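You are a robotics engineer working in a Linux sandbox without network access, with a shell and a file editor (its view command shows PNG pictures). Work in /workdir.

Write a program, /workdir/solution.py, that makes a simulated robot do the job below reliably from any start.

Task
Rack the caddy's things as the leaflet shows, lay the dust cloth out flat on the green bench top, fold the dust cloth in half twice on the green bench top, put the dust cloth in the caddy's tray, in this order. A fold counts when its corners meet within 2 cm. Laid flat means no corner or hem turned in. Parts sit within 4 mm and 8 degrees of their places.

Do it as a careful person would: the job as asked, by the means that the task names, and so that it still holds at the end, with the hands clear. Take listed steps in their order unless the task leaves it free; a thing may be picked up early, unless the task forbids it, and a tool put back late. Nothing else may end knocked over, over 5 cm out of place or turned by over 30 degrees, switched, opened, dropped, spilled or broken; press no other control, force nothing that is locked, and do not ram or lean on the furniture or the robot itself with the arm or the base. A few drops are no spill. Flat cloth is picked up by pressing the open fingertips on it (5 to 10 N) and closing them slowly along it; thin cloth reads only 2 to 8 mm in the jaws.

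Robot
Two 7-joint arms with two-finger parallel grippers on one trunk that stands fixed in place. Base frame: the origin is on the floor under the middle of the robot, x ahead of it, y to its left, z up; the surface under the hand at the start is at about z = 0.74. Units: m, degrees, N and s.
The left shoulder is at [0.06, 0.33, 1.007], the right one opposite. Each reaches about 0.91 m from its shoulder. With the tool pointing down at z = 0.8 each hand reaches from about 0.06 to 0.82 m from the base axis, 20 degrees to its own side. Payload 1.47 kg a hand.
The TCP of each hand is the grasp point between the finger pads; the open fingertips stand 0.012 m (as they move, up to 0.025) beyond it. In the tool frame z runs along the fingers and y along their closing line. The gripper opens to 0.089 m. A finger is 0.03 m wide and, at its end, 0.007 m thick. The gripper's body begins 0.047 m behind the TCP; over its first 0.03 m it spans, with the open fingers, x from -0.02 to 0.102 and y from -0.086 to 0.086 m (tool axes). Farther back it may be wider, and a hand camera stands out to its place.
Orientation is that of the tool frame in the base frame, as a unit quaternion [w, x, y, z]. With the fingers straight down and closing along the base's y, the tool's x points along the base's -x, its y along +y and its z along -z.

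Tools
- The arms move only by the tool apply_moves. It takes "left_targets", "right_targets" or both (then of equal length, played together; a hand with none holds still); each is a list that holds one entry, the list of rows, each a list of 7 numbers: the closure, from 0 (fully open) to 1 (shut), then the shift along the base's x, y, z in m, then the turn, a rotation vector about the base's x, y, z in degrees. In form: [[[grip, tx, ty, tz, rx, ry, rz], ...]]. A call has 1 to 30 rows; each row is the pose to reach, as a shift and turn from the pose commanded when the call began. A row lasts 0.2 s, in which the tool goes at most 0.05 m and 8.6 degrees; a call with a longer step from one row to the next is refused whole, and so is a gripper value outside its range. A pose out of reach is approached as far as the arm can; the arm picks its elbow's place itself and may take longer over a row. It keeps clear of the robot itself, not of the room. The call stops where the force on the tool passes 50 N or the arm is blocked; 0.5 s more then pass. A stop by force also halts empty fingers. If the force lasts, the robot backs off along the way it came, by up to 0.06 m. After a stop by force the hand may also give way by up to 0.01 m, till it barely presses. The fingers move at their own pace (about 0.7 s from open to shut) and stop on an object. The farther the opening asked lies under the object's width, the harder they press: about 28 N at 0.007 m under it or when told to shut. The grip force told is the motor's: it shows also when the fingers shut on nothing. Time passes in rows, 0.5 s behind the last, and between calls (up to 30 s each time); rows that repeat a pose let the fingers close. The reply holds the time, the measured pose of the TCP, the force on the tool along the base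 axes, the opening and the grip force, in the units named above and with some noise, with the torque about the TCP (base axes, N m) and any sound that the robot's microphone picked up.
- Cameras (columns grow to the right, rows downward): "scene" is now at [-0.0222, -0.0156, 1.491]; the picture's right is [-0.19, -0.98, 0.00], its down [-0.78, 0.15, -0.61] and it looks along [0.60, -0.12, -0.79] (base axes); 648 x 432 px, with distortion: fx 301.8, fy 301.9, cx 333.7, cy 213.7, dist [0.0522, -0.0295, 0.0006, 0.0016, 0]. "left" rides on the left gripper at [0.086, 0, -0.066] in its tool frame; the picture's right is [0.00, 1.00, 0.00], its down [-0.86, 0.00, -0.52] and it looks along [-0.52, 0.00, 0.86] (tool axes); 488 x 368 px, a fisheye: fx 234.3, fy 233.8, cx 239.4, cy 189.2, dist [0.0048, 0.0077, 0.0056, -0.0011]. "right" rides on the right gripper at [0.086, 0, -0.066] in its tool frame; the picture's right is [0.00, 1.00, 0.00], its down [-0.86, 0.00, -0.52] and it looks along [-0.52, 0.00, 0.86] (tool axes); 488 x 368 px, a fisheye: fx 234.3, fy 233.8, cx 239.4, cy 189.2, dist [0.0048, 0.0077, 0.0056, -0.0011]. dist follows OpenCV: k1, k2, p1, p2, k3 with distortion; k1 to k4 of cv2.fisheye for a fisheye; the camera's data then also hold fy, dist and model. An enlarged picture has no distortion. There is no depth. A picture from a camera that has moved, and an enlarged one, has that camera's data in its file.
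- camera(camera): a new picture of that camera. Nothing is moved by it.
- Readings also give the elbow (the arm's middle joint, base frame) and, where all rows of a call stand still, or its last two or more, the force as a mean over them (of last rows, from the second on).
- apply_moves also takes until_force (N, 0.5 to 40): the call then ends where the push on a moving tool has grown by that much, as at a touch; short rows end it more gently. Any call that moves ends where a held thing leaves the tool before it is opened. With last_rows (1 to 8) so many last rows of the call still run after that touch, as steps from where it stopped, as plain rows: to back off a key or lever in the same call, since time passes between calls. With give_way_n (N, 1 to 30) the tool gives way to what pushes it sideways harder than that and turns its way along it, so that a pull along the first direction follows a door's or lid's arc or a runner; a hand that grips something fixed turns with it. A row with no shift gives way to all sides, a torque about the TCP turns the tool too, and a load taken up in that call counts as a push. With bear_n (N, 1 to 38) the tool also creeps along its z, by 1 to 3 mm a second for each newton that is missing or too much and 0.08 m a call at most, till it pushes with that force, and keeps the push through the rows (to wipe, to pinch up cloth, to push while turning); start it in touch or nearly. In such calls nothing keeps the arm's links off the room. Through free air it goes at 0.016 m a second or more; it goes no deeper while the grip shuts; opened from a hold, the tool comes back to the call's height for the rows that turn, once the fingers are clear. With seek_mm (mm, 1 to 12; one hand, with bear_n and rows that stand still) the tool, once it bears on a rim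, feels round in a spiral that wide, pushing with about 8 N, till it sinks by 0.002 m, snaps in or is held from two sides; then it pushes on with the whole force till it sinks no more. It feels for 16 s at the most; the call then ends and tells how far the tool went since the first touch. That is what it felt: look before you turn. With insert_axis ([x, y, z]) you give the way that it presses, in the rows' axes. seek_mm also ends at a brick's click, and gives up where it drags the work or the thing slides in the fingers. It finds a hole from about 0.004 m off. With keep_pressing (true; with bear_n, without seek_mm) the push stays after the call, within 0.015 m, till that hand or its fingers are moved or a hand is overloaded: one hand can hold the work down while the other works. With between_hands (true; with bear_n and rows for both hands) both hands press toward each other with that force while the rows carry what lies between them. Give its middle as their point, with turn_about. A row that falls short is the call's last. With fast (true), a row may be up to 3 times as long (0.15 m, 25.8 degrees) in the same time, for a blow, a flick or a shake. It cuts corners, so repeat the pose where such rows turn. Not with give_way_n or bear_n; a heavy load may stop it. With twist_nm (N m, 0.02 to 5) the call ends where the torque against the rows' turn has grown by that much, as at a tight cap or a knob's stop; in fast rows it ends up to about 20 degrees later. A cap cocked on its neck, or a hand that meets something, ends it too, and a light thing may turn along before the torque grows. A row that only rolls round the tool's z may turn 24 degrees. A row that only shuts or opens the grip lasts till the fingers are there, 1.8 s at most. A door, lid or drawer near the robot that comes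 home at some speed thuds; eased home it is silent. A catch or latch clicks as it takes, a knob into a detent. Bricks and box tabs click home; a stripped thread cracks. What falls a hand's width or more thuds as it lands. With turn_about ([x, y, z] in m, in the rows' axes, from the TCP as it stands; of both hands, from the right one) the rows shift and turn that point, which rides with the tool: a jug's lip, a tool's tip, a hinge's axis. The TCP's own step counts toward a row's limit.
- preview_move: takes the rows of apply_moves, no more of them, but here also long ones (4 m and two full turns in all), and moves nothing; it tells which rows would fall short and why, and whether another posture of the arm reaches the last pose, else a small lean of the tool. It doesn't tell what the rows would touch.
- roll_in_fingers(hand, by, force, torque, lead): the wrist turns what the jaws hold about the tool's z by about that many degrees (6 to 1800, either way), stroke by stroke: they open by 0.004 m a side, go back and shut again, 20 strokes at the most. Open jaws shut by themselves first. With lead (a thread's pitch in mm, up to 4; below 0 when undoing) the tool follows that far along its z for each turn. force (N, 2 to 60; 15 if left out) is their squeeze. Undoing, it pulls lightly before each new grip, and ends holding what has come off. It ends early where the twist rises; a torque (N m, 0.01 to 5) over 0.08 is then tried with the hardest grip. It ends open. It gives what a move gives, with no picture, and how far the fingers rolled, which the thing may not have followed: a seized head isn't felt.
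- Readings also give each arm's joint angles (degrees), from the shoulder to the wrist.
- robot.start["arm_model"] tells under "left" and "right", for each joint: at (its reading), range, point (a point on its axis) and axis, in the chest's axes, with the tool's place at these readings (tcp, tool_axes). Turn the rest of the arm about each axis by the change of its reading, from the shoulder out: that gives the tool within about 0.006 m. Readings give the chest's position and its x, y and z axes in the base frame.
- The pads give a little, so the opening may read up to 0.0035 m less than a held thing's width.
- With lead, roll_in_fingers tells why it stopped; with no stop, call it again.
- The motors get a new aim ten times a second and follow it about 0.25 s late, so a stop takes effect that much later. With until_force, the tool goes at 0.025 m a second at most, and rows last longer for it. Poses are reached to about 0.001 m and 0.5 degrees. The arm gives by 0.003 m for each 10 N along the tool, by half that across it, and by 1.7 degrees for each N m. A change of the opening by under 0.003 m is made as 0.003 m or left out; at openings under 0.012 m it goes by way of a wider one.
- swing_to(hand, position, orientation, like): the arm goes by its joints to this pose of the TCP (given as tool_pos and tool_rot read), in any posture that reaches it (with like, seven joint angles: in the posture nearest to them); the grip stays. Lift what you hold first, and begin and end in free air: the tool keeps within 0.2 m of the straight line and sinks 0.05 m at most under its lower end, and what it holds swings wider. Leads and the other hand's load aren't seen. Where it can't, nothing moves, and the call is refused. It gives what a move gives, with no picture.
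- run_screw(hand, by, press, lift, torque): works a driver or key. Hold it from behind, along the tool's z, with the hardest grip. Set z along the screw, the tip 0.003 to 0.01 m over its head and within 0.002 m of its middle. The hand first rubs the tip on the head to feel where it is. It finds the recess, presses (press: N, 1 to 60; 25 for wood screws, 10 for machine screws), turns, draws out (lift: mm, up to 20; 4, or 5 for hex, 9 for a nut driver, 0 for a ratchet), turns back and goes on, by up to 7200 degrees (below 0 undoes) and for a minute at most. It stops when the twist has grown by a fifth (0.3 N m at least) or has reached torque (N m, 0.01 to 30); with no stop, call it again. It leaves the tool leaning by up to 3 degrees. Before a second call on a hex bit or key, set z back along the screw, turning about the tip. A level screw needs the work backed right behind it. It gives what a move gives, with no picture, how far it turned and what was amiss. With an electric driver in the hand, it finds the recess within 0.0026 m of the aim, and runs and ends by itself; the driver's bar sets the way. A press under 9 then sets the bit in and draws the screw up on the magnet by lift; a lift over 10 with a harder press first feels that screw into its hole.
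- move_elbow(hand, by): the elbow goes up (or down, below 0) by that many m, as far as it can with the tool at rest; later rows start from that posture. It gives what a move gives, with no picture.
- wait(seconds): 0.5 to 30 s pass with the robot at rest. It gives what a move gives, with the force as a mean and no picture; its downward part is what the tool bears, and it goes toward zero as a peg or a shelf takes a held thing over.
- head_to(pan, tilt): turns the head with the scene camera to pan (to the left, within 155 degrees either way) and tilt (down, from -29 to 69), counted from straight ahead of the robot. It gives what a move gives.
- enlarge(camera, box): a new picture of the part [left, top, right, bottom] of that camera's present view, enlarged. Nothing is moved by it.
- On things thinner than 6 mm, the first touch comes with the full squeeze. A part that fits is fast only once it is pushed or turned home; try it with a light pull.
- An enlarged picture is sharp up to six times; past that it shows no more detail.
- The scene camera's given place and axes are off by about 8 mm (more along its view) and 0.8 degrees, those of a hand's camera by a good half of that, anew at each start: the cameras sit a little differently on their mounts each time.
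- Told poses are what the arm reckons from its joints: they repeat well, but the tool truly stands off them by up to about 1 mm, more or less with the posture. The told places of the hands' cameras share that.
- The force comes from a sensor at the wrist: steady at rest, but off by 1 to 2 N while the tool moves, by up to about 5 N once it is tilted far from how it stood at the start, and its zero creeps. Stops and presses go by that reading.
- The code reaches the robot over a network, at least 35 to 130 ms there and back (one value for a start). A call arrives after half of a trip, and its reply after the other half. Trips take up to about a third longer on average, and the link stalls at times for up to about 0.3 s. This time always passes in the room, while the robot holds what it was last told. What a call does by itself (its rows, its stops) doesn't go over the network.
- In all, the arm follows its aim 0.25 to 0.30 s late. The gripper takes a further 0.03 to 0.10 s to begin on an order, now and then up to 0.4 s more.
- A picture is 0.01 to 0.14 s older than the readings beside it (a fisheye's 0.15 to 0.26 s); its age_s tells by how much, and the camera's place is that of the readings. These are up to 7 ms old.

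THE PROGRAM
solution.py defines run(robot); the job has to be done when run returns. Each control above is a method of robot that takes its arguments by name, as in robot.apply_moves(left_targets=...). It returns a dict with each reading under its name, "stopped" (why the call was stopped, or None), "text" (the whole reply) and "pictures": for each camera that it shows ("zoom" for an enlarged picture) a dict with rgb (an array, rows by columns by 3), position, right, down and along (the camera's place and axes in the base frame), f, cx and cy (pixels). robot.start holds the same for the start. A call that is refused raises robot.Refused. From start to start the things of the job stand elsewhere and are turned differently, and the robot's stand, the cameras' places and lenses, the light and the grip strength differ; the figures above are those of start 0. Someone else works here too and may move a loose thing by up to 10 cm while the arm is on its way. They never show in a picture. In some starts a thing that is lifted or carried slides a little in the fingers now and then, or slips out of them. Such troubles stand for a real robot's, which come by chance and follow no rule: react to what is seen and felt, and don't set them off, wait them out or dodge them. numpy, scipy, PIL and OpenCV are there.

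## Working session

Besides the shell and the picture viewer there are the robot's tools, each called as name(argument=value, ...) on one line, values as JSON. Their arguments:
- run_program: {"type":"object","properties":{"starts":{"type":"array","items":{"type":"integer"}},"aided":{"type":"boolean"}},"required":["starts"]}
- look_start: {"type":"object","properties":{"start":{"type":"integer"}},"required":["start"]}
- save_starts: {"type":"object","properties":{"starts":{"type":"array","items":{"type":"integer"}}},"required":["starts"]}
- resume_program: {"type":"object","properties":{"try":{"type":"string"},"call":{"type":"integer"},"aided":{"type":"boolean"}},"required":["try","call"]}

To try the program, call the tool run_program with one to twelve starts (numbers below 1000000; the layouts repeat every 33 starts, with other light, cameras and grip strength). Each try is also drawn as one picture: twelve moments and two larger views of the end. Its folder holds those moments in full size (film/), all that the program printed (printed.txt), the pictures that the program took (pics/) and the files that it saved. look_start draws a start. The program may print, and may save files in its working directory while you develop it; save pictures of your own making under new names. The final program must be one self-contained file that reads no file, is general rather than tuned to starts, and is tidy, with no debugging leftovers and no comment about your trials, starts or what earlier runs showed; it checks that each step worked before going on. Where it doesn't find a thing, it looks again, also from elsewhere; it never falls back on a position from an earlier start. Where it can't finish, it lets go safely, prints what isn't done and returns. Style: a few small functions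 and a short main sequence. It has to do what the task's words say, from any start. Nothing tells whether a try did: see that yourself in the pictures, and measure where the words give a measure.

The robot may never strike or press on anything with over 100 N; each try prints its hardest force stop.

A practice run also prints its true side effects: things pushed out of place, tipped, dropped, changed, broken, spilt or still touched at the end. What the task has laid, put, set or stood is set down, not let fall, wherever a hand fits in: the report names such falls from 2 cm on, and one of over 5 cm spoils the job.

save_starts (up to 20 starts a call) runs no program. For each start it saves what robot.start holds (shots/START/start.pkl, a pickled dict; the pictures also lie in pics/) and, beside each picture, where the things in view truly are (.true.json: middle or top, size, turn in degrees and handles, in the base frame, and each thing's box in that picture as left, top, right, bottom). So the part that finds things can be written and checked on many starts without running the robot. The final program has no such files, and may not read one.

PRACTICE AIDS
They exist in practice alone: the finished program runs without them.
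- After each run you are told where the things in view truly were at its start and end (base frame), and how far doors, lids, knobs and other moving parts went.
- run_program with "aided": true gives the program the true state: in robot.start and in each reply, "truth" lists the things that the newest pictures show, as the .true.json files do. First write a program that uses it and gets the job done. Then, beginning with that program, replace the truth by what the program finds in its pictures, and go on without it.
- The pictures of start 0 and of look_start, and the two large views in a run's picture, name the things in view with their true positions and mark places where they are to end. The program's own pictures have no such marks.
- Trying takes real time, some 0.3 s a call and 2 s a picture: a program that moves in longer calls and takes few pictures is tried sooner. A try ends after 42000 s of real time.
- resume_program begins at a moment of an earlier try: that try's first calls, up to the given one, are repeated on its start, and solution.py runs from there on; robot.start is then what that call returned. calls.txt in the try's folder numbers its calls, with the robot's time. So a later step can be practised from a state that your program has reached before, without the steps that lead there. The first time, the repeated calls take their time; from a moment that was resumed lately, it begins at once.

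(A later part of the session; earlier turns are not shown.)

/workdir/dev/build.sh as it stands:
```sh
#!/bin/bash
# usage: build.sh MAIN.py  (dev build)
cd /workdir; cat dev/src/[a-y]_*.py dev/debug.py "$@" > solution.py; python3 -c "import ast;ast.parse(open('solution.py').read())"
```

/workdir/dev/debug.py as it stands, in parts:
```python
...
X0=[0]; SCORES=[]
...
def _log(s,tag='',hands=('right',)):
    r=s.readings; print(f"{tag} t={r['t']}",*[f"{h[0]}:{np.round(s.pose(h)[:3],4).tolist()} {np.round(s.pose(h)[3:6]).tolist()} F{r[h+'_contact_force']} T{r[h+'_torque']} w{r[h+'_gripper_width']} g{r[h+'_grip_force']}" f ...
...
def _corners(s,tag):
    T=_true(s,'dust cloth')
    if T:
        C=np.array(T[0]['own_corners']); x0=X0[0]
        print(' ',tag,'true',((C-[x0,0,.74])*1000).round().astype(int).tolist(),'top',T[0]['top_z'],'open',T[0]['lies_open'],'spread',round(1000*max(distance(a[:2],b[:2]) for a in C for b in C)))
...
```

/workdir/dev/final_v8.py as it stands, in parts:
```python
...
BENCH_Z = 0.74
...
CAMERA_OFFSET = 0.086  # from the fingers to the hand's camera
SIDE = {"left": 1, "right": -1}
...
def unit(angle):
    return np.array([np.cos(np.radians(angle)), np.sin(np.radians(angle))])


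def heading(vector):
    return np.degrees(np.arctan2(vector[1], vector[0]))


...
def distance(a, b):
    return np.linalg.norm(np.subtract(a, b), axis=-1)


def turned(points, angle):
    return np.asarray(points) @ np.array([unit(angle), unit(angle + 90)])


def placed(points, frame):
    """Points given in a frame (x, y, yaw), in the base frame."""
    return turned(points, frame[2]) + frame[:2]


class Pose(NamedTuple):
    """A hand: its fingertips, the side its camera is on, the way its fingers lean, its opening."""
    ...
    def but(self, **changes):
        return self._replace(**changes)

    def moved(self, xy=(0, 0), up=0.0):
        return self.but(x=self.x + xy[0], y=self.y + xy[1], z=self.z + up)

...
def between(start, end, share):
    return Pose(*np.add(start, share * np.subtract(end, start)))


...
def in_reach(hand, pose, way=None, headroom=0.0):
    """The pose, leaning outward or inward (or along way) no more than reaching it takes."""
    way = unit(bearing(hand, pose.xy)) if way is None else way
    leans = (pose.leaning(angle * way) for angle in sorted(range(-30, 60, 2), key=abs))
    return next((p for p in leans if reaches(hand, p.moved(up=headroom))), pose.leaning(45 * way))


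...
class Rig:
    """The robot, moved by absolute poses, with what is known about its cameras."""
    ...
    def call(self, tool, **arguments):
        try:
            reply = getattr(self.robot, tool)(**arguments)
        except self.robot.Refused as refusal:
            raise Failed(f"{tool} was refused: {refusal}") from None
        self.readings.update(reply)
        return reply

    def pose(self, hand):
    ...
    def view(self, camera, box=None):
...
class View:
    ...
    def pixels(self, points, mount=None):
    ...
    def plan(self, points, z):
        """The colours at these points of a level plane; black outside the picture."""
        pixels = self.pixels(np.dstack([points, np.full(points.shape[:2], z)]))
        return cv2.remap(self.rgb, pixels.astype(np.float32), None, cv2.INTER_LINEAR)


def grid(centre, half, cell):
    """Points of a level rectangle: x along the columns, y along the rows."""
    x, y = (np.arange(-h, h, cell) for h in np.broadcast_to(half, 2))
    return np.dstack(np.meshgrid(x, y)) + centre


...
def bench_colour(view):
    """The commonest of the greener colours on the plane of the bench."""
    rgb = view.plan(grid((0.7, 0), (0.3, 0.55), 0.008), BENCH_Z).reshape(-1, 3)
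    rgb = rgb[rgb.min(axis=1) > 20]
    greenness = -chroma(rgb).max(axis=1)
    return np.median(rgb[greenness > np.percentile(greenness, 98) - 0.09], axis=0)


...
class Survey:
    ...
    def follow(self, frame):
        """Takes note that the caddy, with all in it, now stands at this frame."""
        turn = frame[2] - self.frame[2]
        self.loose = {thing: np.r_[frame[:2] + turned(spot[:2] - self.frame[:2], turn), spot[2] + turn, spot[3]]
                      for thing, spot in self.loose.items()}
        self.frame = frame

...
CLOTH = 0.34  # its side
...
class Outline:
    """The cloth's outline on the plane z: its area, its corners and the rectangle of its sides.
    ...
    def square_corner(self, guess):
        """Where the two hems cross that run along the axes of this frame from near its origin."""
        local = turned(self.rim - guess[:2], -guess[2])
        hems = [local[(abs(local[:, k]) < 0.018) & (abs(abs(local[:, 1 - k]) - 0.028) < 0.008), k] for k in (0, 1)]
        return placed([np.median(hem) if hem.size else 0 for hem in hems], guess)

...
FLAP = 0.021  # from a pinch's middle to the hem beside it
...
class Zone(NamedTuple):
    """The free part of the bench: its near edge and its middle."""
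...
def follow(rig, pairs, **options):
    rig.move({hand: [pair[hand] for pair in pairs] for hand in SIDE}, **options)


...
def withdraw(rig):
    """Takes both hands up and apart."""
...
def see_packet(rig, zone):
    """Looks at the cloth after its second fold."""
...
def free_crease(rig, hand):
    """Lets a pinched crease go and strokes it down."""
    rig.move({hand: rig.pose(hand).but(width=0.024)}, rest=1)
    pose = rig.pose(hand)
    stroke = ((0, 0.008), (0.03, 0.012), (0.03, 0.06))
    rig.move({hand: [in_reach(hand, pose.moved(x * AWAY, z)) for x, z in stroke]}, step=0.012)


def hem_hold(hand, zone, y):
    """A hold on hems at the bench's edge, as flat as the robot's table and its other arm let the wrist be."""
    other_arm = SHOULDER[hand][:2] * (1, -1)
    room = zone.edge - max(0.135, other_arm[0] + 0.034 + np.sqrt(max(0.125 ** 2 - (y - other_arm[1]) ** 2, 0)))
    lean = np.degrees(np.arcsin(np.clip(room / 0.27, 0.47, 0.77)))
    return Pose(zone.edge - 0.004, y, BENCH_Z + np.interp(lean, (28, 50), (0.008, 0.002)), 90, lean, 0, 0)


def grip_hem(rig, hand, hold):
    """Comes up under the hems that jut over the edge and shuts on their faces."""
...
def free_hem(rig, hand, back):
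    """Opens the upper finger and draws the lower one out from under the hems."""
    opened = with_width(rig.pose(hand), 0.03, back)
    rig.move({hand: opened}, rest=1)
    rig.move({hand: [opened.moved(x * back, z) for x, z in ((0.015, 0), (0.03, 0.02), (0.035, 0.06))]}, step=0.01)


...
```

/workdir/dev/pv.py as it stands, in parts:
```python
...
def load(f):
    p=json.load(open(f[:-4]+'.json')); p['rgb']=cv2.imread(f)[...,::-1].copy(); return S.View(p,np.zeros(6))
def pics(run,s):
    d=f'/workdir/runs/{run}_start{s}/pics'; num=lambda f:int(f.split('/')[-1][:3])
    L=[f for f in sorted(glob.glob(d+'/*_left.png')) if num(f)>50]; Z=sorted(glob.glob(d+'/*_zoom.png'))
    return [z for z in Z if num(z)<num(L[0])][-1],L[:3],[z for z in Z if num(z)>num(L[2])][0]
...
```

View /tmp/a.png

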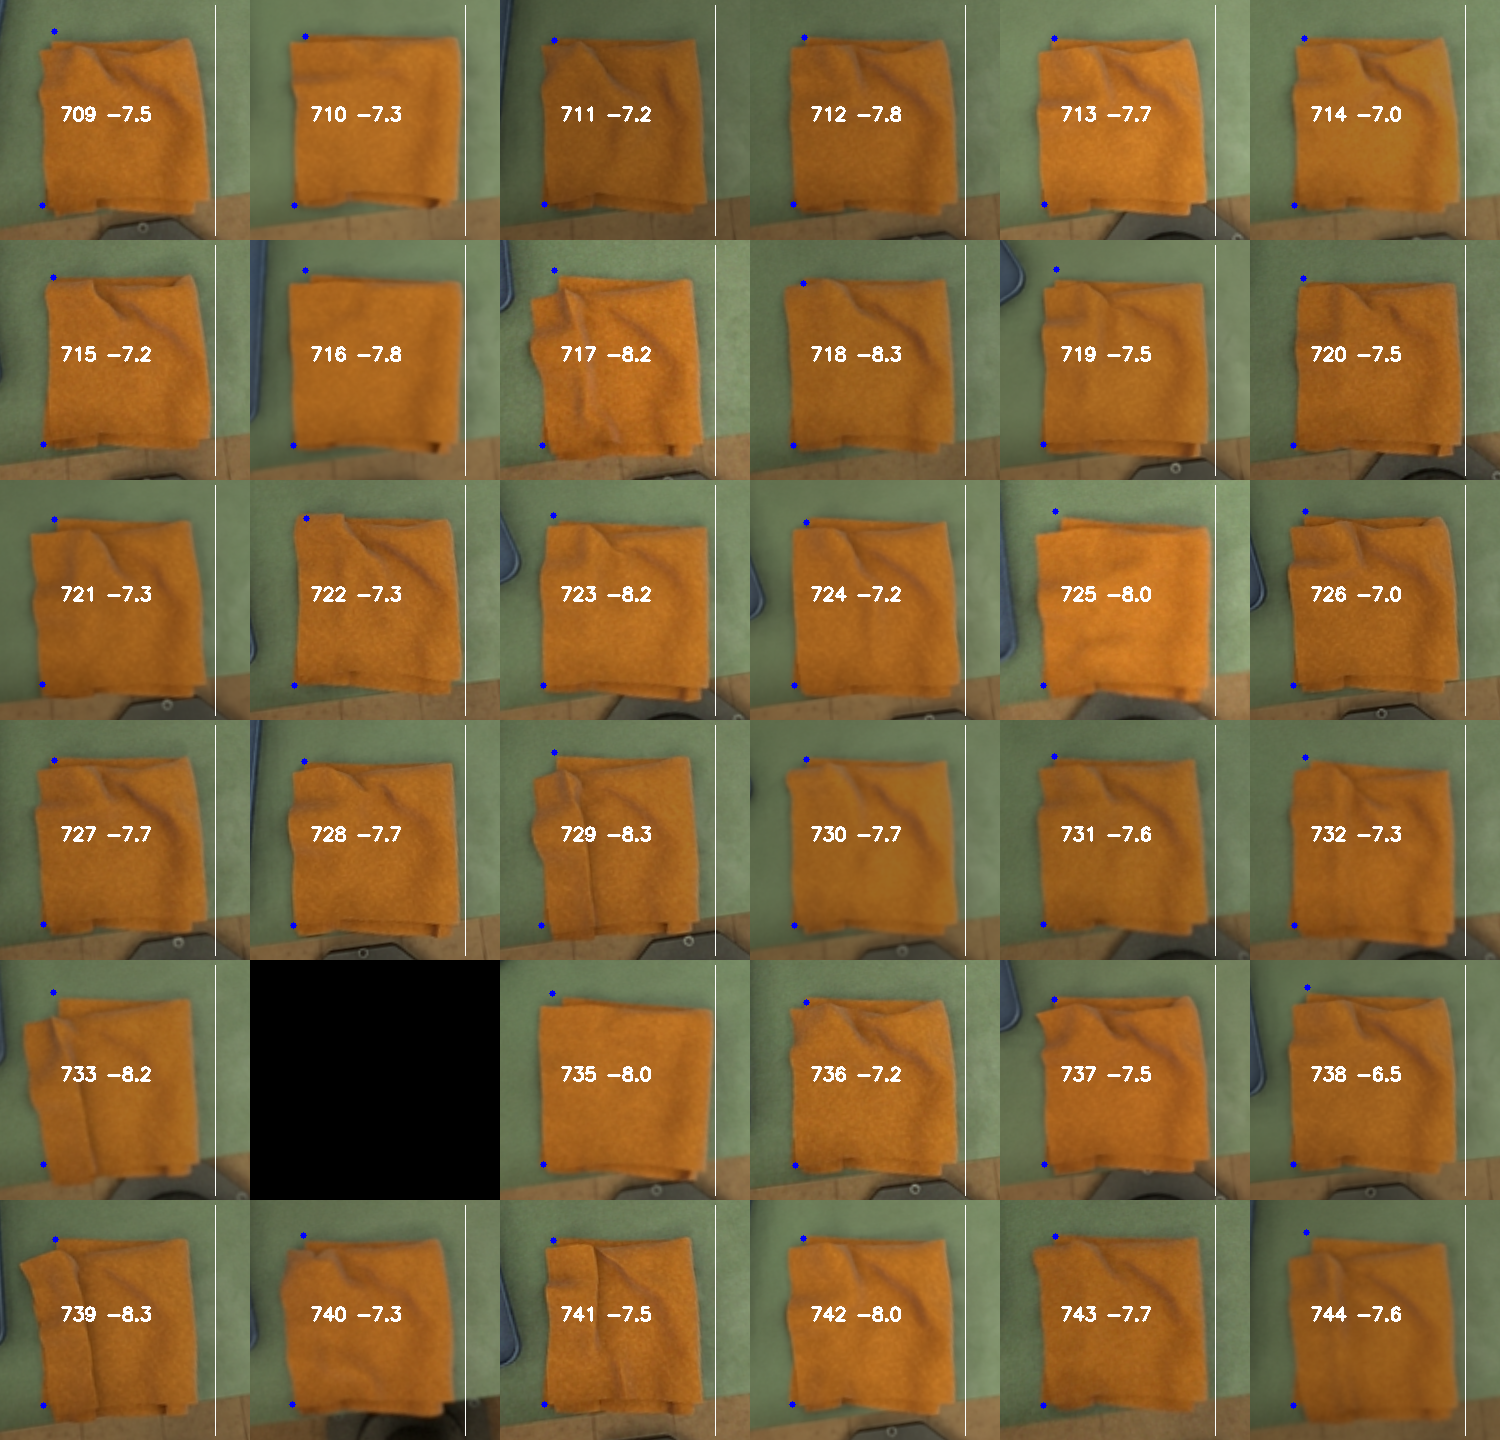

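```bash
cd /workdir/dev; grep -l "fall\|rise" m_*.py; for f in m_036 m_037 m_044 m_045 m_048 m_049 m_051 m_052 m_056 m_057; do echo "--- $f"; grep -n "VARIANT\|fall\|rise" $f.py | cut -c1-200 | head -6; done; grep -h "fall = " final_v*.py | uniq; cat m_057.py | head -50; grep -n "def _corners" -A12 debug.py; grep -n "^def run" -A32 debug.py
```

```text
m_r1.py
m_sv.py
--- m_036
4:DRAW_AT=(0,0.055)[K%2]; VARIANT='PQ'[K%2]
--- m_037
4:VARIANT='NSL'[K%3]
28:    if VARIANT!='S': return o
36:    dy=0.02*(VARIANT=='L')
--- m_044
--- m_045
18:VARIANT='CD'[K%2]
21:    if hand=='left' and VARIANT=='C': return _fc(rig,hand)
--- m_048
4:VARIANT=['a','b','c','d'][K%4]
8:ZN,ZF={'a':(N0,F1),'b':(N0,F2),'c':(N1,F1),'d':(N1,F2)}[VARIANT]
--- m_049
4:VARIANT='fghi'[K%4]
9:TU,ZN,ZF={'f':(T1,N1,F3),'g':(T2,N2,F4),'h':(T0,N1,N1),'i':(T1,N1,N1)}[VARIANT]
--- m_051
4:VARIANT='jk'[K%2]
--- m_052
4:VARIANT='lmno'[K%4]
--- m_056
2:VARIANT='lay'
--- m_057
4:SKEW=[6,11,16][K%3]; VARIANT='s%02d'%SKEW
    fall = ((0.6, 0.125, 0.7), (0.75, 0.103, 0.9), (0.9, 0.06, 1), (0.97, 0.03, 1), (1, 0.016, 1))
    fall = ((0.6, 0.95, 0.126, 0.111), (0.75, 1, 0.108, 0.093), (0.9, 1, 0.072, 0.06), (0.97, 1, 0.048, 0.038),

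STARTS=[1089+k for k in (0,2,4,7,10,12,14,16,19,22,27,32)]
K=STARTS.index(START) if START in STARTS else int(os.environ.get('K',0))
SKEW=[6,11,16][K%3]; VARIANT='s%02d'%SKEW
def look(rig,tag):
    rig.call('enlarge',camera='scene',box=[100,100,548,400]); _corners(rig,'K '+tag)
def zoom(rig,xy,r,z=0.745):
    if not hasattr(rig,'head'): rig.head=rig.view('scene')
    X=np.r_[xy,z]; u,v=rig.head.pixels(X); k=302*r/distance(X,rig.head.position)
    rig.call('enlarge',camera='scene',box=[int(max(0,u-1.5*k)),int(max(0,v-k)),int(min(648,u+1.5*k)),int(min(432,v+k))])
_cc=check_cloth_held
def check_cloth_held(rig,hands):
    who=sys._getframe(1).f_code.co_name
    if who=='fold_again': rig.view('left'); _corners(rig,'K s1')
    _cc(rig,hands)
def do_job(rig):
    rig.park("left")
    rig.call("head_to", pan=0, tilt=50)
    survey = survey_caddy(rig, calibrate(rig, find_caddy(rig)))
    edge = bench_edge(rig.view("scene"), 0)
    zone, survey = clear_zone(rig, survey, edge)
    packet=fold_twice(rig, zone, spread_cloth(rig, zone))
    withdraw(rig); rig.park('right'); zoom(rig,packet.centre,0.1)
    yield
21:def _corners(s,tag):
22-    T=_true(s,'dust cloth')
23-    if T:
24-        C=np.array(T[0]['own_corners']); x0=X0[0]
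25-        print(' ',tag,'true',((C-[x0,0,.74])*1000).round().astype(int).tolist(),'top',T[0]['top_z'],'open',T[0]['lies_open'],'spread',round(1000*max(distance(a[:2],b[:2]) for a in C for b in C)))
26-def _seen(s,o):
27-    print('seen t',s.readings['t'],'c',((o.centre-[X0[0],0])*1000).round(),'size',(o.size*1000).round(),'yaw',round(o.yaw,1),'area',round(o.area/CLOTH**2,3),'dent',round(o.dent()*1000)); _corners(s,'')
28-def _tray(s,tag):
29-    T=_true(s,'dust cloth'); K=_true(s,"caddy's tray")
30-    if T and K:
31-        C=np.array(T[0]['own_corners']); L=np.c_[turned(C[:,:2]-K[0]['top'][:2],-K[0]['yaw']),C[:,2]-.746]
32-        print(tag,'t',s.readings['t'],'true',(L*1000).round().astype(int).tolist(),'top',T[0]['top_z'],'open',T[0]['lies_open'],'spread',round(1000*max(distance(a,b) for a in C for b in C)))
33-def after(name,owner=None):
98:def run(robot):
99-    _run(robot); s=RIG[0]; s.view('scene'); _tray(s,'HOME')
100-def peek(s,xy,r,z=0.76):
101-    if not hasattr(s,'head'): s.head=s.view('scene')
102-    X=np.r_[xy,z]; u,v=s.head.pixels(X); k=302*r/distance(X,s.head.position)
103-    s.call('enlarge',camera='scene',box=[int(max(0,u-1.5*k)),int(max(0,v-k)),int(min(648,u+1.5*k)),int(min(432,v+k))]); _corners(s,'peek')
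104-
105-def closeup(s,xy,r):
106-    u,v=s.view('right').pixels(np.r_[xy,.745]); u=np.clip(u,r,488-r); v=np.clip(v,r,368-r)
107-    with suppress(Failed): s.call('enlarge',camera='right',box=[int(u-r),int(v-r),int(u+r),int(v+r)])
108-@after('fold_twice')
109-def _(r,s,z,o): closeup(s,r.centre,70)
110-@after('stow_packet')
111-def _(r,s,z,sv): closeup(s,r.frame[:2],80)
```

```bash
cd /workdir/dev; sed -n 1,14p m_048.py | cut -c1-220; sed -n 1,12p m_049.py | cut -c1-220; sed -n 1,8p m_051.py | cut -c1-200; sed -n 1,10p m_052.py | cut -c1-200; cat sf.py; ./py sf.py 048,049 | cut -c1-100; cat m_050.py; ls -la --time-style=+%H:%M ../runs/057_start1089/log.txt ../runs/057_start1089/solution.py  m_057.py
```

```text
STARTS=[561+k for k in (1,3,5,8,10,12,15,18,21,24,27,30)]
K=STARTS.index(START) if START in STARTS else int(os.environ.get('K',0))
VARIANT=['a','b','c','d'][K%4]
SH=(0.02,0.1,0.25,0.5,0.6,0.75,0.9,0.97,1,1); TU=(0.08,0.3,0.45,0.5,0.7,0.9,1,1,1,1)
N0=(25,65,110,130,125,103,60,30,16,16); N1=(25,65,110,130,126,108,72,48,34,16)
F1=(22,52,80,95,88,68,38,24,16,16); F2=(20,47,70,82,74,54,28,19,16,16)
ZN,ZF={'a':(N0,F1),'b':(N0,F2),'c':(N1,F1),'d':(N1,F2)}[VARIANT]
def look(rig,tag):
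    rig.call('enlarge',camera='scene',box=[100,100,548,400]); _corners(rig,'K '+tag)
def fold_again(rig, zone, strip):
    way = strip[2]
    see_strip(rig, zone)
    grip_hem(rig, "left", hem_hold("left", zone, placed((0, FLAP - CLOTH / 2), strip)[1]))

STARTS=[594+k+33*j for j in (0,1) for k in (5,10,12,21,24,30)]
K=STARTS.index(START) if START in STARTS else int(os.environ.get('K',0))
VARIANT='fghi'[K%4]
SH=(0.02,0.1,0.25,0.5,0.6,0.75,0.9,0.97,1,1)
T0=(0.08,0.3,0.45,0.5,0.7,0.9,1,1,1,1); T1=(0.1,0.35,0.6,0.85,0.95,1,1,1,1,1); T2=(0.1,0.45,0.85,1,1,1,1,1,1,1)
N1=(25,65,110,130,126,108,72,48,34,16); N2=(25,62,102,125,122,105,70,46,32,16)
F3=(25,65,95,115,111,93,60,38,26,16); F4=(25,58,90,110,107,90,58,36,24,16)
TU,ZN,ZF={'f':(T1,N1,F3),'g':(T2,N2,F4),'h':(T0,N1,N1),'i':(T1,N1,N1)}[VARIANT]
def look(rig,tag):
    rig.call('enlarge',camera='scene',box=[100,100,548,400]); _corners(rig,'K '+tag)
def fold_again(rig, zone, strip):

STARTS=[1089+k for k in (0,2,4,7,10,12,14,16,19,22,27,32)]
K=STARTS.index(START) if START in STARTS else int(os.environ.get('K',0))
VARIANT='jk'[K%2]
FAR_SPRING=[(-0.001,-0.013),(-0.002,-0.027)][K%2]
def look(rig,tag):
    rig.call('enlarge',camera='scene',box=[100,100,548,400]); _corners(rig,'K '+tag)
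_gh=grip_hem

STARTS=[1089+k for k in (0,2,4,7,10,12,14,16,19,22,27,32)]
K=STARTS.index(START) if START in STARTS else int(os.environ.get('K',0))
VARIANT='lmno'[K%4]
INSET=[0.03,0.022][K%2]; PRESS_AT=[0.045,0.027][K//2%2]
_dr=draw
def draw(rig,ends,shifts):
    if len(ends)==1: ends={'right':ends['right'].moved((0,INSET+0.015-PRESS_AT))}
    _dr(rig,ends,shifts)
def look(rig,tag):
"""sf.py RUN: strip state (c0-c1, c3-c2 in strip frame), F state rel c1"""
import sys,glob,re,json,numpy as np
np.set_printoptions(suppress=True,precision=1,linewidth=200)
g=lambda l:np.array(json.loads(re.search(r'true (\[\[.*?\]\])',l)[1]),float)
def unit(a): return np.array([np.cos(np.radians(a)),np.sin(np.radians(a))])
R=[]
for run in sys.argv[1].split(','):
  for d in sorted(glob.glob(f'/workdir/runs/{run}_start*')):
    L=open(d+'/log.txt').read().split('\n')
    P=[l for l in L if 'peek' in l and 'true' in l]
    if not P or 'FOLD2' not in L: print('skip',d); continue
    S=g(P[-1]); F=g([l for l in L[:L.index('FOLD2')] if ' true [[' in l][-1]); s1=g([l for l in L if 'K s1' in l][-1])
    v=S[0,:2]-S[3,:2]; y=np.degrees(np.arctan2(v[1],v[0]))-90; M=np.array([unit(y),unit(y+90)])
    r=lambda a,b:(a-b)[:2]@M.T
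    R.append((L[0][8:],d[-4:],np.r_[r(S[1],S[0]),r(S[2],S[3]),r(s1[2],s1[3]),r(F[2],F[3]),r(F[3],F[0]),F[2,2],F[3,2]]))
print('            strip c1-c0 | strip c2-c3 | s1 c2-c3 | F c2-c3 | F c3-c0 | z2 z3')
for v,s,a in sorted(R,key=lambda r:r[:2]): print(v,s,' | '.join('%4.0f %4.0f'%tuple(p) for p in a.reshape(-1,2)))
            strip c1-c0 | strip c2-c3 | s1 c2-c3 | F c2-c3 | F c3-c0 | z2 z3
a t562   -1  -10 |    0   -1 |   -2   -4 |   -5   -7 |    2  -12 |    9    8
a t571   -1   -8 |    1   -4 |   -4   -3 |   -4   -6 |   -5   -8 |    5    6
a t582   -1   -7 |   -1   -4 |   -4   -3 |   -7   -4 |   -2  -11 |    3    7
b t564   -1   -7 |    2   -2 |   -1   -6 |   -2   -6 |    9  -15 |    5    9
b t573   -0  -10 |   -4   -3 |   -0   -5 |   -7    7 |   17  -24 |    5   10
b t585    0  -10 |    1   -1 |   -3   -6 |   -1   -4 |    5  -10 |    9   14
c t566   -1  -11 |   -1   -4 |   -4   -2 |   -3   -4 |   -8   -9 |    6    7
c t576   -1   -7 |   -2   -0 |   -3  -10 |   -4   -9 |   12    1 |    9    9
c t588   -2  -11 |   -1   -5 |   -5   -1 |   -7    3 |   -2  -13 |    4    6
d t569   -3   -8 |   -4   -0 |   -1   -7 |    5   -5 |   -8  -37 |    8   12
d t579   -1   -7 |   -6    1 |   -5  -12 |   -9   -8 |    6   -4 |   15   15
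d t591   -0   -9 |   -2   -4 |   -4   -2 |   -7   -3 |   -4  -10 |    4    7
f t599   -2  -10 |   -0   -5 |   -4   -0 |   -9   -5 |    3   -4 |    8    9
f t618   -1  -10 |   -1   -6 |   -5   -1 |   -8    1 |    3   -1 |    3    6
f t639   -2   -7 |   -2   -2 |   -7   -5 |  -10   -8 |    8    5 |    9    7
g t604   -1   -9 |    2   -3 |   -2   -2 |   -3   -2 |   -3   15 |    1    2
g t624   -2  -10 |   -3   -4 |   -4   -0 |   -5   -4 |    4    1 |    2    5
g t648   -1   -8 |   -1   -3 |   -4   -3 |   -5   -5 |   14   14 |    1    2
h t606   -1   -7 |   -1   -3 |   -5   -4 |   -9   -3 |    0   -2 |    5    6
h t632   -2  -10 |   -6   -4 |   -7   -2 |  -13   -7 |    6    3 |   10    7
h t651   -2  -11 |   -1   -6 |   -4    2 |   -4   -3 |   -7    1 |    2    6
i t615    1  -10 |   -1   -5 |   -4   -1 |   -8   -7 |    5    9 |    6    3
i t637   -2  -11 |    0   -2 |   -3   -2 |   -6   -7 |    3    4 |    3    4
i t657   -1   -8 |   -2   -3 |   -4   -3 |   -7   -7 |   -1   -4 |    4    5

VARIANT='f'
def look(rig,tag):
    rig.call('enlarge',camera='scene',box=[100,100,548,400]); _corners(rig,'K '+tag)
_gh=grip_hem
def grip_hem(rig,hand,hold):
    _gh(rig,hand,hold)
    if hand=='right': look(rig,'grip2')
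_cc=check_cloth_held
def check_cloth_held(rig,hands):
    who=sys._getframe(1).f_code.co_name
    if who=='fold_again': rig.view('left'); _corners(rig,'K s1')
    if who=='lay_packet': rig.view('right'); _tray(rig,'K laid')
    _cc(rig,hands)
-rw-r--r-- 1 agent agent  2139 10:35 ../runs/057_start1089/log.txt
-rw-r--r-- 1 agent agent 68382 10:10 ../runs/057_start1089/solution.py
-rw-r--r-- 1 agent agent  1115 10:08 m_057.py
```

```bash
cd /workdir/dev; cat > px.py <<'E'
import sys,cv2,numpy as np
import final_v8 as S
from pv import load,pics
T=[]
for a in sys.argv[1].split(','):
    run,s=a.split(':'); flat,L,pk=pics(run,s); V=[load(f) for f in L]; g=S.BENCH_COLOUR/S.bench_colour(V[0])
    for w in V: w.rgb*=g
    gl=(V[0].position[:2]+V[2].position[:2])/2; guess=np.r_[gl-S.turned((0,S.CLOTH/2),-7),-7]
    q=np.r_[S.placed((0,-S.CLOTH/2),guess),-7]; w=V[1]
    def corner(w,side):
        q=np.r_[S.placed((0,side*S.CLOTH/2),guess),-7]
        return S.turned(S.Outline(w,q[:2],0.045,0.742,-7,darkest=0.55).square_corner(q)-q[:2],7)*1000
    l,c,ag=corner(V[0],1),corner(V[1],-1),corner(V[2],1)
    print(s,'left',l.round(1),'again',ag.round(1),'right',c.round(1))
    pts=S.placed(S.grid((0.07,0.05),(0.11,0.08),0.0006),q)
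    im=np.ascontiguousarray(w.plan(pts,0.742).transpose(1,0,2)[::-1,::-1,::-1].clip(0,255).astype(np.uint8))
    px=lambda p:(int((130-p[1])/.6),int((180-p[0])/.6))
    cv2.circle(im,px(c),3,(255,0,0),-1); cv2.circle(im,px((0,0)),2,(255,255,255),-1); cv2.putText(im,s,(4,20),0,.6,(255,255,255),2); T.append(im[:366,:266])
cv2.imwrite('/tmp/a.png',np.vstack([np.hstack(T[i:i+6]) for i in range(0,len(T),6)]))
E
./py px.py 063:717,064:729,065:733,065:739,063:718,065:744,063:710,065:735,065:738,063:712,063:720,065:736
```

```text
717 left [2. 3.] again [2. 7.] right [-5. -2.]
729 left [4. 4.] again [1. 7.] right [-4. -2.]
733 left [3. 3.] again [3. 3.] right [-4.  0.]
739 left [5.  5.5] again [0. 2.] right [-3.  3.]
718 left [3.  4.5] again [5.  3.5] right [-5.  2.]
744 left [6.5 3.5] again [0. 5.] right [3.  0.5]
710 left [ 0. -5.] again [0. 5.] right [-2. -6.]
735 left [5. 0.] again [ 1.  -0.5] right [-1. -3.]
738 left [-2.  0.] again [-1.  4.] right [ 1. -2.]
712 left [8.  1.5] again [-5.  0.] right [ 3. -2.]
720 left [7. 3.] again [-7.  -0.5] right [4. 1.]
736 left [-2.  -2.5] again [2. 1.] right [-3. -2.]
```

View /tmp/a.png

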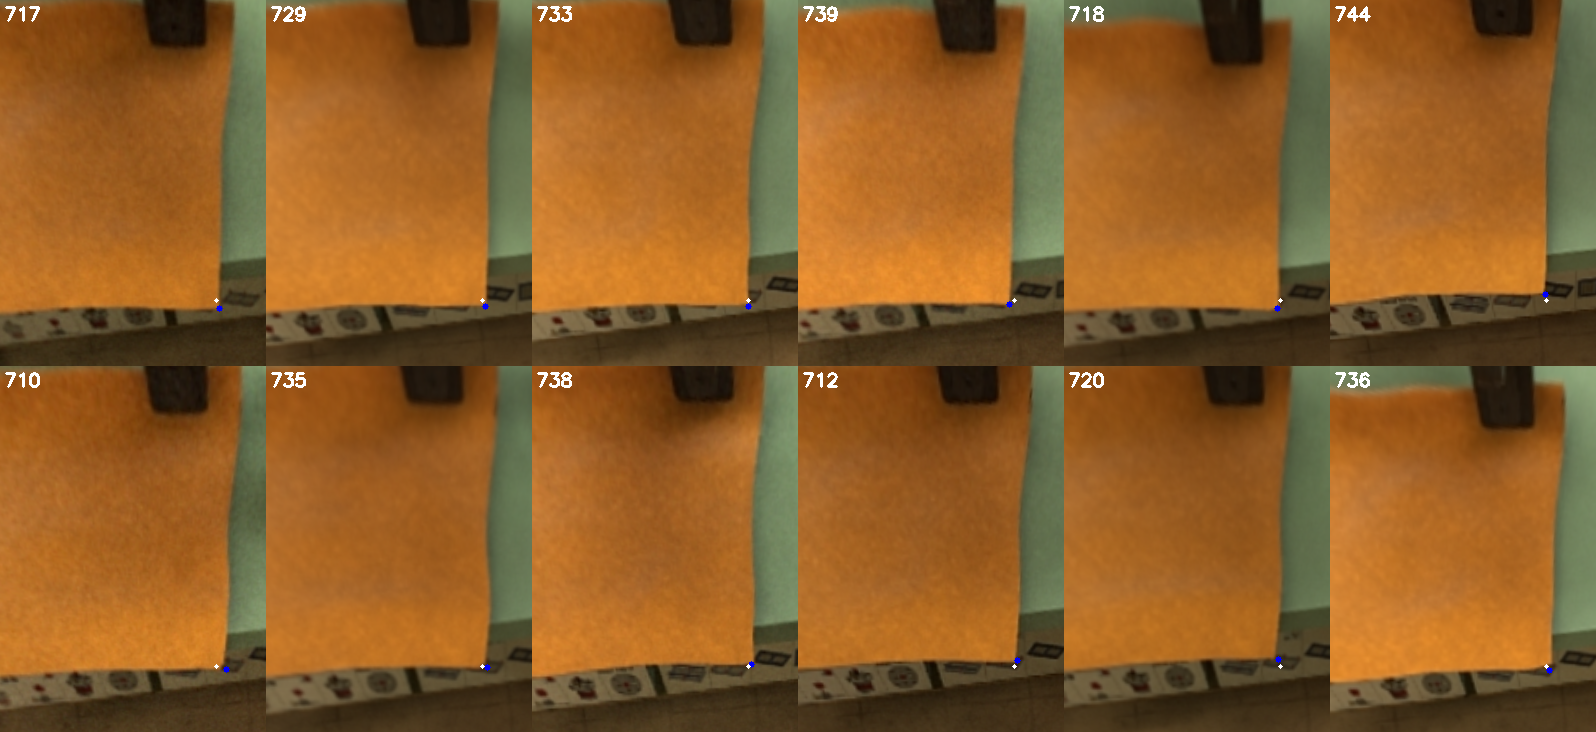

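```bash
cd /workdir/dev; sed -n '/^class Rig/,/    def view/p' final_v8.py; sed -n 1,20p debug.py | cut -c1-200; sed -n 33,98p debug.py | grep -n "@after\|^_run\|^def \|RIG" | cut -c1-120 | tr '\n' ' '; for t in 065_start739 065_start733 064_start729; do python3 - <<E
c=''.join(l.split()[3][0] for l in open('/workdir/runs/$t/calls.txt')); print('$t',c.index('cacaacs')+6)
E
done; ls -l --time-style=+%H:%M ../runs/065_start739/pics/{004,2?[05]}_*.png ../runs/065_start739/solution.py 2>/dev/null | awk '{print $6,$7}' | tail -5
```

```text
class Rig:
    """The robot, moved by absolute poses, with what is known about its cameras."""

    def __init__(self, robot):
        self.robot = robot
        self.readings = dict(robot.start)
        self.widths = dict.fromkeys(SIDE, OPEN)
        self.mounts = {camera: np.zeros(6) for camera in ("scene", *SIDE)}
        self.gains = {}

    def call(self, tool, **arguments):
        try:
            reply = getattr(self.robot, tool)(**arguments)
        except self.robot.Refused as refusal:
            raise Failed(f"{tool} was refused: {refusal}") from None
        self.readings.update(reply)
        return reply

    def pose(self, hand):
        rotation = Rotation.from_quat(np.roll(self.readings[hand + "_tool_rot"], -1))
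        fingers = rotation.apply([0, 0, 1])
        tip = self.readings[hand + "_tool_pos"] + TIP * fingers
        lean = unit(heading(fingers)) * np.degrees(np.arctan2(np.hypot(*fingers[:2]), -fingers[2]))
        upright = Rotation.from_rotvec([-lean[1], lean[0], 0], degrees=True) * rotation
        yaw = wrap(heading(upright.apply([1, 0, 0])), bearing(hand, tip[:2]))
        return Pose(*tip, yaw, *lean, self.widths[hand])

    def gap(self, hand):
        return self.readings[hand + "_gripper_width"]

    def presses(self, hand):
        return self.readings[hand + "_grip_force"] > 1.5

    def holds(self, hand, width):
        """Whether the jaws press on something about this wide."""
        return self.presses(hand) and 0.6 * width < self.gap(hand) < width + 0.003

    def empty(self, hand):
        """Whether the fingers have shut on nothing."""
        return self.gap(hand) < 0.0006

    def move(self, paths, step=0.044, turn=8.0, rest=0, roll=False, resumes=12, **options):
        """Leads each hand through its pose or list of poses. Tells whether until_force ended it.

        A hand never turns its camera toward its own shoulder, unless roll asks for the shortest turns.
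        """
        keys = np.stack([np.vstack([self.pose(hand), path]) for hand, path in paths.items()], axis=1)
        for k, hand in enumerate(paths):
            yaws = [wrap(key[3], bearing(hand, key[:2])) for key in keys[:, k]]
            keys[:, k, 3] = np.unwrap(yaws, period=360) if roll else yaws
        rows = []
        for a, b in zip(keys, keys[1:]):
            count = max(1, distance(a[:, :3], b[:, :3]).max() / step, distance(a[:, 3:6], b[:, 3:6]).max() / turn)
            rows += list(np.linspace(a, b, int(np.ceil(count)) + 1)[1:])
        rows += [keys[-1]] * rest
        origin = keys[0]
        while rows:
            count = next((n for n, row in enumerate(rows) if n == 30 or abs(row - origin)[:, 3].max() > 160), len(rows))
            stop = self._play(list(paths), origin, rows[:count], options) or ""
            if "left the tool" in stop and resumes:  # callers check their grip once the move is over
                left = np.array(rows[int(re.search(r"row (\d+)", stop)[1]) - 1:])
                return self.move(dict(zip(paths, left.swapaxes(0, 1))), step, turn, 0, roll, resumes - 1, **options)
            if "as much as was asked" in stop:
                return True
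            if stop:
                raise Failed(stop)
            origin, rows = rows[count - 1], rows[count:]
        return False

    def _play(self, hands, origin, rows, options):
        targets = {}
        for k, hand in enumerate(hands):
            start, poses = Pose(*origin[k]), [Pose(*row[k]) for row in rows]
            targets[hand + "_targets"] = [np.array([
                [np.clip(1 - p.width / OPEN, 0, 1), *(p.tcp - start.tcp),
                 *(p.rotation * start.rotation.inv()).as_rotvec(degrees=True)] for p in poses]).tolist()]
            self.widths[hand] = poses[-1].width
        return self.call("apply_moves", **targets, **options)["stopped"]

    def grip(self, hand, width):
        self.move({hand: self.pose(hand).but(width=width)})

    def let_go(self, hand, width, height):
        self.grip(hand, width)
        pose = self.pose(hand)
        self.move({hand: [pose.moved(up=0.03), in_reach(hand, pose.but(z=max(height, pose.z + 0.04)))]})

    def swing(self, hand, pose, like=None):
        """Goes to the pose by the joints; where the arm finds no way, both ends move to its own side."""
        way, aside = bearing(hand, pose.xy), (0, 0.03 * SIDE[hand])
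        like = like or [-SIDE[hand] * way, 10, 0, 100, 0, 70, SIDE[hand] * wrap(pose.yaw - way)]
        for _ in range(4):
            with suppress(Failed):
                return self.call("swing_to", hand=hand, position=pose.tcp.tolist(), like=[float(a) for a in like],
                                 orientation=np.roll(pose.rotation.as_quat(), 1).tolist())
            self.move({hand: in_reach(hand, self.pose(hand).moved(aside, 0.04))})
            pose = pose.moved(aside)
        raise Failed(f"the {hand} arm found no way")

    def park(self, hand):
        self.swing(hand, Pose(0.22, 0.68 * SIDE[hand], 1.06, 65 * SIDE[hand]))

    def view(self, camera, box=None):


import os,sys
np.set_printoptions(suppress=True,precision=4,linewidth=200)
START=int('0'+''.join(c for c in os.getcwd().split('start')[-1].split('_')[0] if c.isdigit()))
X0=[0]; SCORES=[]
def note(*a): print(*[round(float(x),4) if isinstance(x,(float,np.floating)) else x for x in a])
def _log(s,tag='',hands=('right',)):
    r=s.readings; print(f"{tag} t={r['t']}",*[f"{h[0]}:{np.round(s.pose(h)[:3],4).tolist()} {np.round(s.pose(h)[3:6]).tolist()} F{r[h+'_contact_force']} T{r[h+'_torque']} w{r[h+'_gripper_width']} g{r[
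def _true(s,n): return [t for t in s.readings.get('truth',[]) if t['name']==n]
def _items(s): return [t for t in s.readings.get('truth',[]) if any(w in t['name'] for w in('pot','tape','sleeve','sponge')) and 'goal' not in t['name']]
def _audit(s,sv):
    print('survey t',s.readings['t'],'racked',len(sv.racked),'loose',len(sv.loose),sv.frame)
    T=_true(s,"caddy's tray")
    if T:
        f=np.r_[T[0]['top'][:2],T[0]['yaw']]; print('  cerr',((sv.frame-f)[:2]*1000).round(1),round(wrap(sv.frame[2]-f[2]),1),'items',' '.join(f"{t['name'][:2]}{tuple(int(round(x)) for x in turned(t['
        for th,sp in sv.loose.items():
            c=[t for t in _items(s) if all(w in t['name'] for w in th.name.split())]
            e=min([distance(t['centre'][:2],sp[:2]) for t in c],default=9)
            if e>0.006: print('NOTE WRONG',th.name,round(e,4))
1:def after(name,owner=None): 12:RIG=[0] 13:@after('__init__',Rig) 14:def _(r,s,robot): 15:    RIG[0]=s 18:@after('call',Rig) 19:def _(r,s,tool,**k): 21:@after('move',Rig) 22:def _(r,s,paths,*a,**k): 27:@after('__init__',Survey) 28:def _(r,sv,*a): _audit(RIG[0],sv) 29:@after('calibrate') 30:def _(r,s): note('mount',s.mounts['right']*1000) 31:@after('take') 32:def _(r,s,thing,sv): _log(s,f'take {thing.name} {r}') 33:@after('insert') 34:def _(r,s,thing,seat): _log(s,'insert ok' if r else 'PUT BACK' if s.holds('right',thing.width) else 'LOST') 35:@after('rack_things') 36:def _(r,s,sv,e): note('RACKED',s.readings['t']) 37:@after('clear_zone') 38:def _(r,s,sv,e): note('zone',*r[0],'true',X0[0]) 39:@after('nearest_obstacle') 40:def _(r,v,z): note('nudged' if r[0]<=z.edge+CLOTH+.017 else 'foot',r-[X0[0],0]) 41:@after('pinch') 42:def _(r,s,holds,gap): _log(s,'pinched',holds) 43:@after('hang_and_lay') 44:def _(r,s,z): note('taut') 45:@after('see_cloth')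 46:def _(r,s,z): _seen(s,r) 47:@after('spread_cloth') 48:def _(r,s,z): note('FLAT') 49:@after('see_corner') 50:def _(r,s,strip,side,turn): print('corner',side,turn,((r[0]-[X0[0],0])*1000).round(1).tolist()) 51:@after('see_strip') 52:def _(r,s,strip): note('strip',np.r_[r[:2]-[X0[0],0],r[2]],'guess',np.r_[strip[:2]-[X0[0],0],strip[2]],'corners [0 0] 53:@after('grip_hem') 54:def _(r,s,hand,hold): _log(s,'hem',[hand]) 55:@after('see_packet') 56:def _(r,s,z): _seen(s,r) 57:@after('fold_twice') 58:def _(r,s,z,o): note('FOLD2') 59:@after('draw_to_edge') 60:def _(r,s,z): note('PUSHED') 61:@after('stow_packet') 62:def _(r,s,z,sv): _tray(s,'INTRAY') 63:@after('set_down') 64:def _(r,s): note('NOTE set down') 65:_run=run 66:def run(robot): 065_start739 240
065_start733 239
064_start729 248
00:00 ../runs/065_start739/pics/205_right.png
00:00 ../runs/065_start739/pics/295_zoom.png
17:21 ../runs/065_start739/solution.py
```

```bash
cd /workdir/dev; cat > py2.py <<'E'
import sys,numpy as np
import final_v8 as S
from pv import load,pics
O={}
for a in sys.argv[1].split(','):
    run,s=a.split(':'); flat,L,pk=pics(run,s); V=[load(f) for f in L]; g=S.BENCH_COLOUR/S.bench_colour(V[0])
    for w in V: w.rgb*=g
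    gl=(V[0].position[:2]+V[2].position[:2])/2; guess=np.r_[gl-S.turned((0,S.CLOTH/2),-7),-7]
    def corner(w,side):
        q=np.r_[S.placed((0,side*S.CLOTH/2),guess),-7]
        return S.Outline(w,q[:2],0.045,0.742,-7,darkest=0.55).square_corner(q)
    l,r,ag=corner(V[0],1),corner(V[1],-1),corner(V[2],1)
    strip=np.r_[(r+ag)/2,S.heading(l-r)-90]; hang=(S.CLOTH-S.PINCH)/2
    m=S.placed((hang+0.003,0),guess)
    O[int(s)]=(strip.round(5).tolist(),[round(m[0]-hang+0.007,4),round(m[1],4)])
print('TABLE=',O)
E
./py py2.py 065:739,065:733,064:729,063:717,065:744,065:740 | sed 's/np.float64//g' > r_table.py; cat r_table.py
cat > r_base.py <<'E'

def shots(rig,tag):
    if not hasattr(rig,'head'): rig.head=rig.view('scene')
    X=np.r_[ZONE.edge+0.08,ZONE.y+0.04,0.78]; u,v=rig.head.pixels(X); k=302*0.15/distance(X,rig.head.position)
    rig.call('enlarge',camera='scene',box=[int(max(0,u-1.5*k)),int(max(0,v-k)),int(min(648,u+1.5*k)),int(min(432,v+k))]); _corners(rig,'K '+tag)
    rig.view('left'); rig.view('right'); _log(rig,tag,SIDE)
def begin(robot):
    global ZONE
    rig=Rig(robot); rig.widths.update(left=0.024,right=0); p=rig.pose('left')
    s=min(TABLE,key=lambda s:distance(placed((0,CLOTH/2),TABLE[s][0]),p.xy+CAMERA_OFFSET*unit(p.yaw)))
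    ZONE=Zone(*TABLE[s][1]); X0[0]=ZONE.edge; print('try',s,ZONE)
    return rig,ZONE,np.array(TABLE[s][0])
E
cat > r_1.py <<'E'

def run(robot):
    rig,zone,strip=begin(robot)
    way = strip[2]
    grip_hem(rig, "left", hem_hold("left", zone, placed((0, FLAP - CLOTH / 2), strip)[1]))
    near, far = rig.pose("left"), rig.pose("right").but(lean_x=0, lean_y=0)
    shots(rig,'grip')
    def mirrored(pose, spring):
        return (*placed(turned(pose.xy - strip[:2], -way) * (1, -1) + spring, strip), BENCH_Z)
    near_goal = Pose(*mirrored(near, (0, -0.005)), 270 + 2 * way, *min(near.lean_x, 38) * unit(2 * way), 0)
    far_goal = Pose(*mirrored(far, (-0.005, -0.013)), far.yaw - 180, width=0)
    print('strip frame',[ (turned(p.xy-strip[:2],-way)*1000).round(1) for p in (near,far,near_goal,far_goal)])
    def pair(share, turn, *heights):
        left, right = (between(a, b, share).but(z=BENCH_Z + z, yaw=between(a, b, turn).yaw)
                       for a, b, z in zip((near, far), (near_goal, far_goal), heights))
        slack = 0.012 * np.sin(np.pi * turn)
        return {"left": left, "right": in_reach("right", right.moved(-slack * unit(way)))}
    rise = ((0.02, 0.1, 0.025, 0.025), (0.1, 0.35, 0.065, 0.065), (0.25, 0.6, 0.11, 0.095), (0.5, 0.85, 0.13, 0.115))
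    fall = ((0.6, 0.95, 0.126, 0.111), (0.75, 1, 0.108, 0.093), (0.9, 1, 0.072, 0.06), (0.97, 1, 0.048, 0.038),
            (1, 1, 0.034, 0.026), (1, 1, 0.016, 0.016))
    for keys in (rise, fall[:3], fall[3:]):
        follow(rig, [pair(*key) for key in keys], step=0.02, roll=True); shots(rig,'at %s'%(keys[-1],))
    free_crease(rig, "right"); shots(rig,'far free')
    free_hem(rig, "left", -unit(way)); shots(rig,'near free')
    withdraw(rig); see_packet(rig,zone)
E
./build.sh dev/r_table.py dev/r_base.py dev/r_1.py
```

```text
TABLE= {739: ([0.49285, -0.04962, -8.33805], [(0.5029), (-0.0703)]), 733: ([0.33987, -0.01233, -8.16914], [(0.3491), (-0.0319)]), 729: ([0.38965, 0.02158, -8.32452], [(0.3997), (0.0009)]), 717: ([0.44025, -0.03792, -8.16236], [(0.4503), (-0.0586)]), 744: ([0.49366, -0.02899, -7.58463], [(0.5007), (-0.0496)]), 740: ([0.24102, -0.03174, -7.33311], [(0.2515), (-0.049)])}
```

resume_program(try="065_start739", call=240, aided=true)

```text
start 739: the program ran to its end; ended at 478 s after 36 calls; force stops 0; side effects: none; picture: runs/066_start739/film.png
truly, at the start (base frame, m): blue tester pot middle [0.576, -0.315, 0.774], turned -71.0 degrees; green tester pot middle [0.714, -0.267, 0.774], turned -71.0 degrees; red tester pot middle [0.762, -0.405, 0.774], turned -71.0 degrees; roller sleeve middle [0.693, -0.429, 0.796], turned -161.0 degrees; roller sleeve middle [0.624, -0.453, 0.796], turned -161.0 degrees; yellow edging tape middle [0.707, -0.347, 0.758], turned -161.0 degrees; purple edging tape middle [0.631, -0.373, 0.758], turned -161.0 degrees; sanding sponge middle [0.645, -0.291, 0.783], turned 109.0 degrees; dust cloth middle [0.717, 0.252, 0.757], its own corners [[0.839, 0.35, 0.745], [0.629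, 0.364, 0.745], [0.583, 0.165, 0.755], [0.81, 0.142, 0.745]], 43% lying open; green bench top top [0.821, -0.02, 0.74], turned -90.0 degrees; caddy's tray top [0.669, -0.36, 0.746], turned -161.0 degrees; cloth tray middle [0.717, 0.25, 0.748], turned -95.0 degrees
truly, at the end (base frame, m): blue tester pot middle [0.688, -0.55, 0.774], turned 16.0 degrees; green tester pot middle [0.621, -0.575, 0.774], turned 6.0 degrees; red tester pot middle [0.552, -0.602, 0.774], turned -26.0 degrees; roller sleeve middle [0.725, -0.597, 0.816], turned -160.0 degrees; roller sleeve middle [0.556, -0.66, 0.816], turned -158.0 degrees; yellow edging tape middle [0.674, -0.616, 0.778], turned 173.0 degrees; purple edging tape middle [0.673, -0.616, 0.802], turned -165.0 degrees; sanding sponge middle [0.613, -0.638, 0.783], turned 21.0 degrees; dust cloth middle [0.58, 0.039, 0.746], its own corners [[0.515, 0.121, 0.741], [0.513, 0.111, 0.742], [0.498, 0.114, 0.742], [0.506, 0.115, 0.746]], 26% lying open; green bench top top [0.821, -0.02, 0.74], turned -90.0 degrees; caddy's tray top [0.569, -0.439, 0.746], turned -160.0 degrees
```

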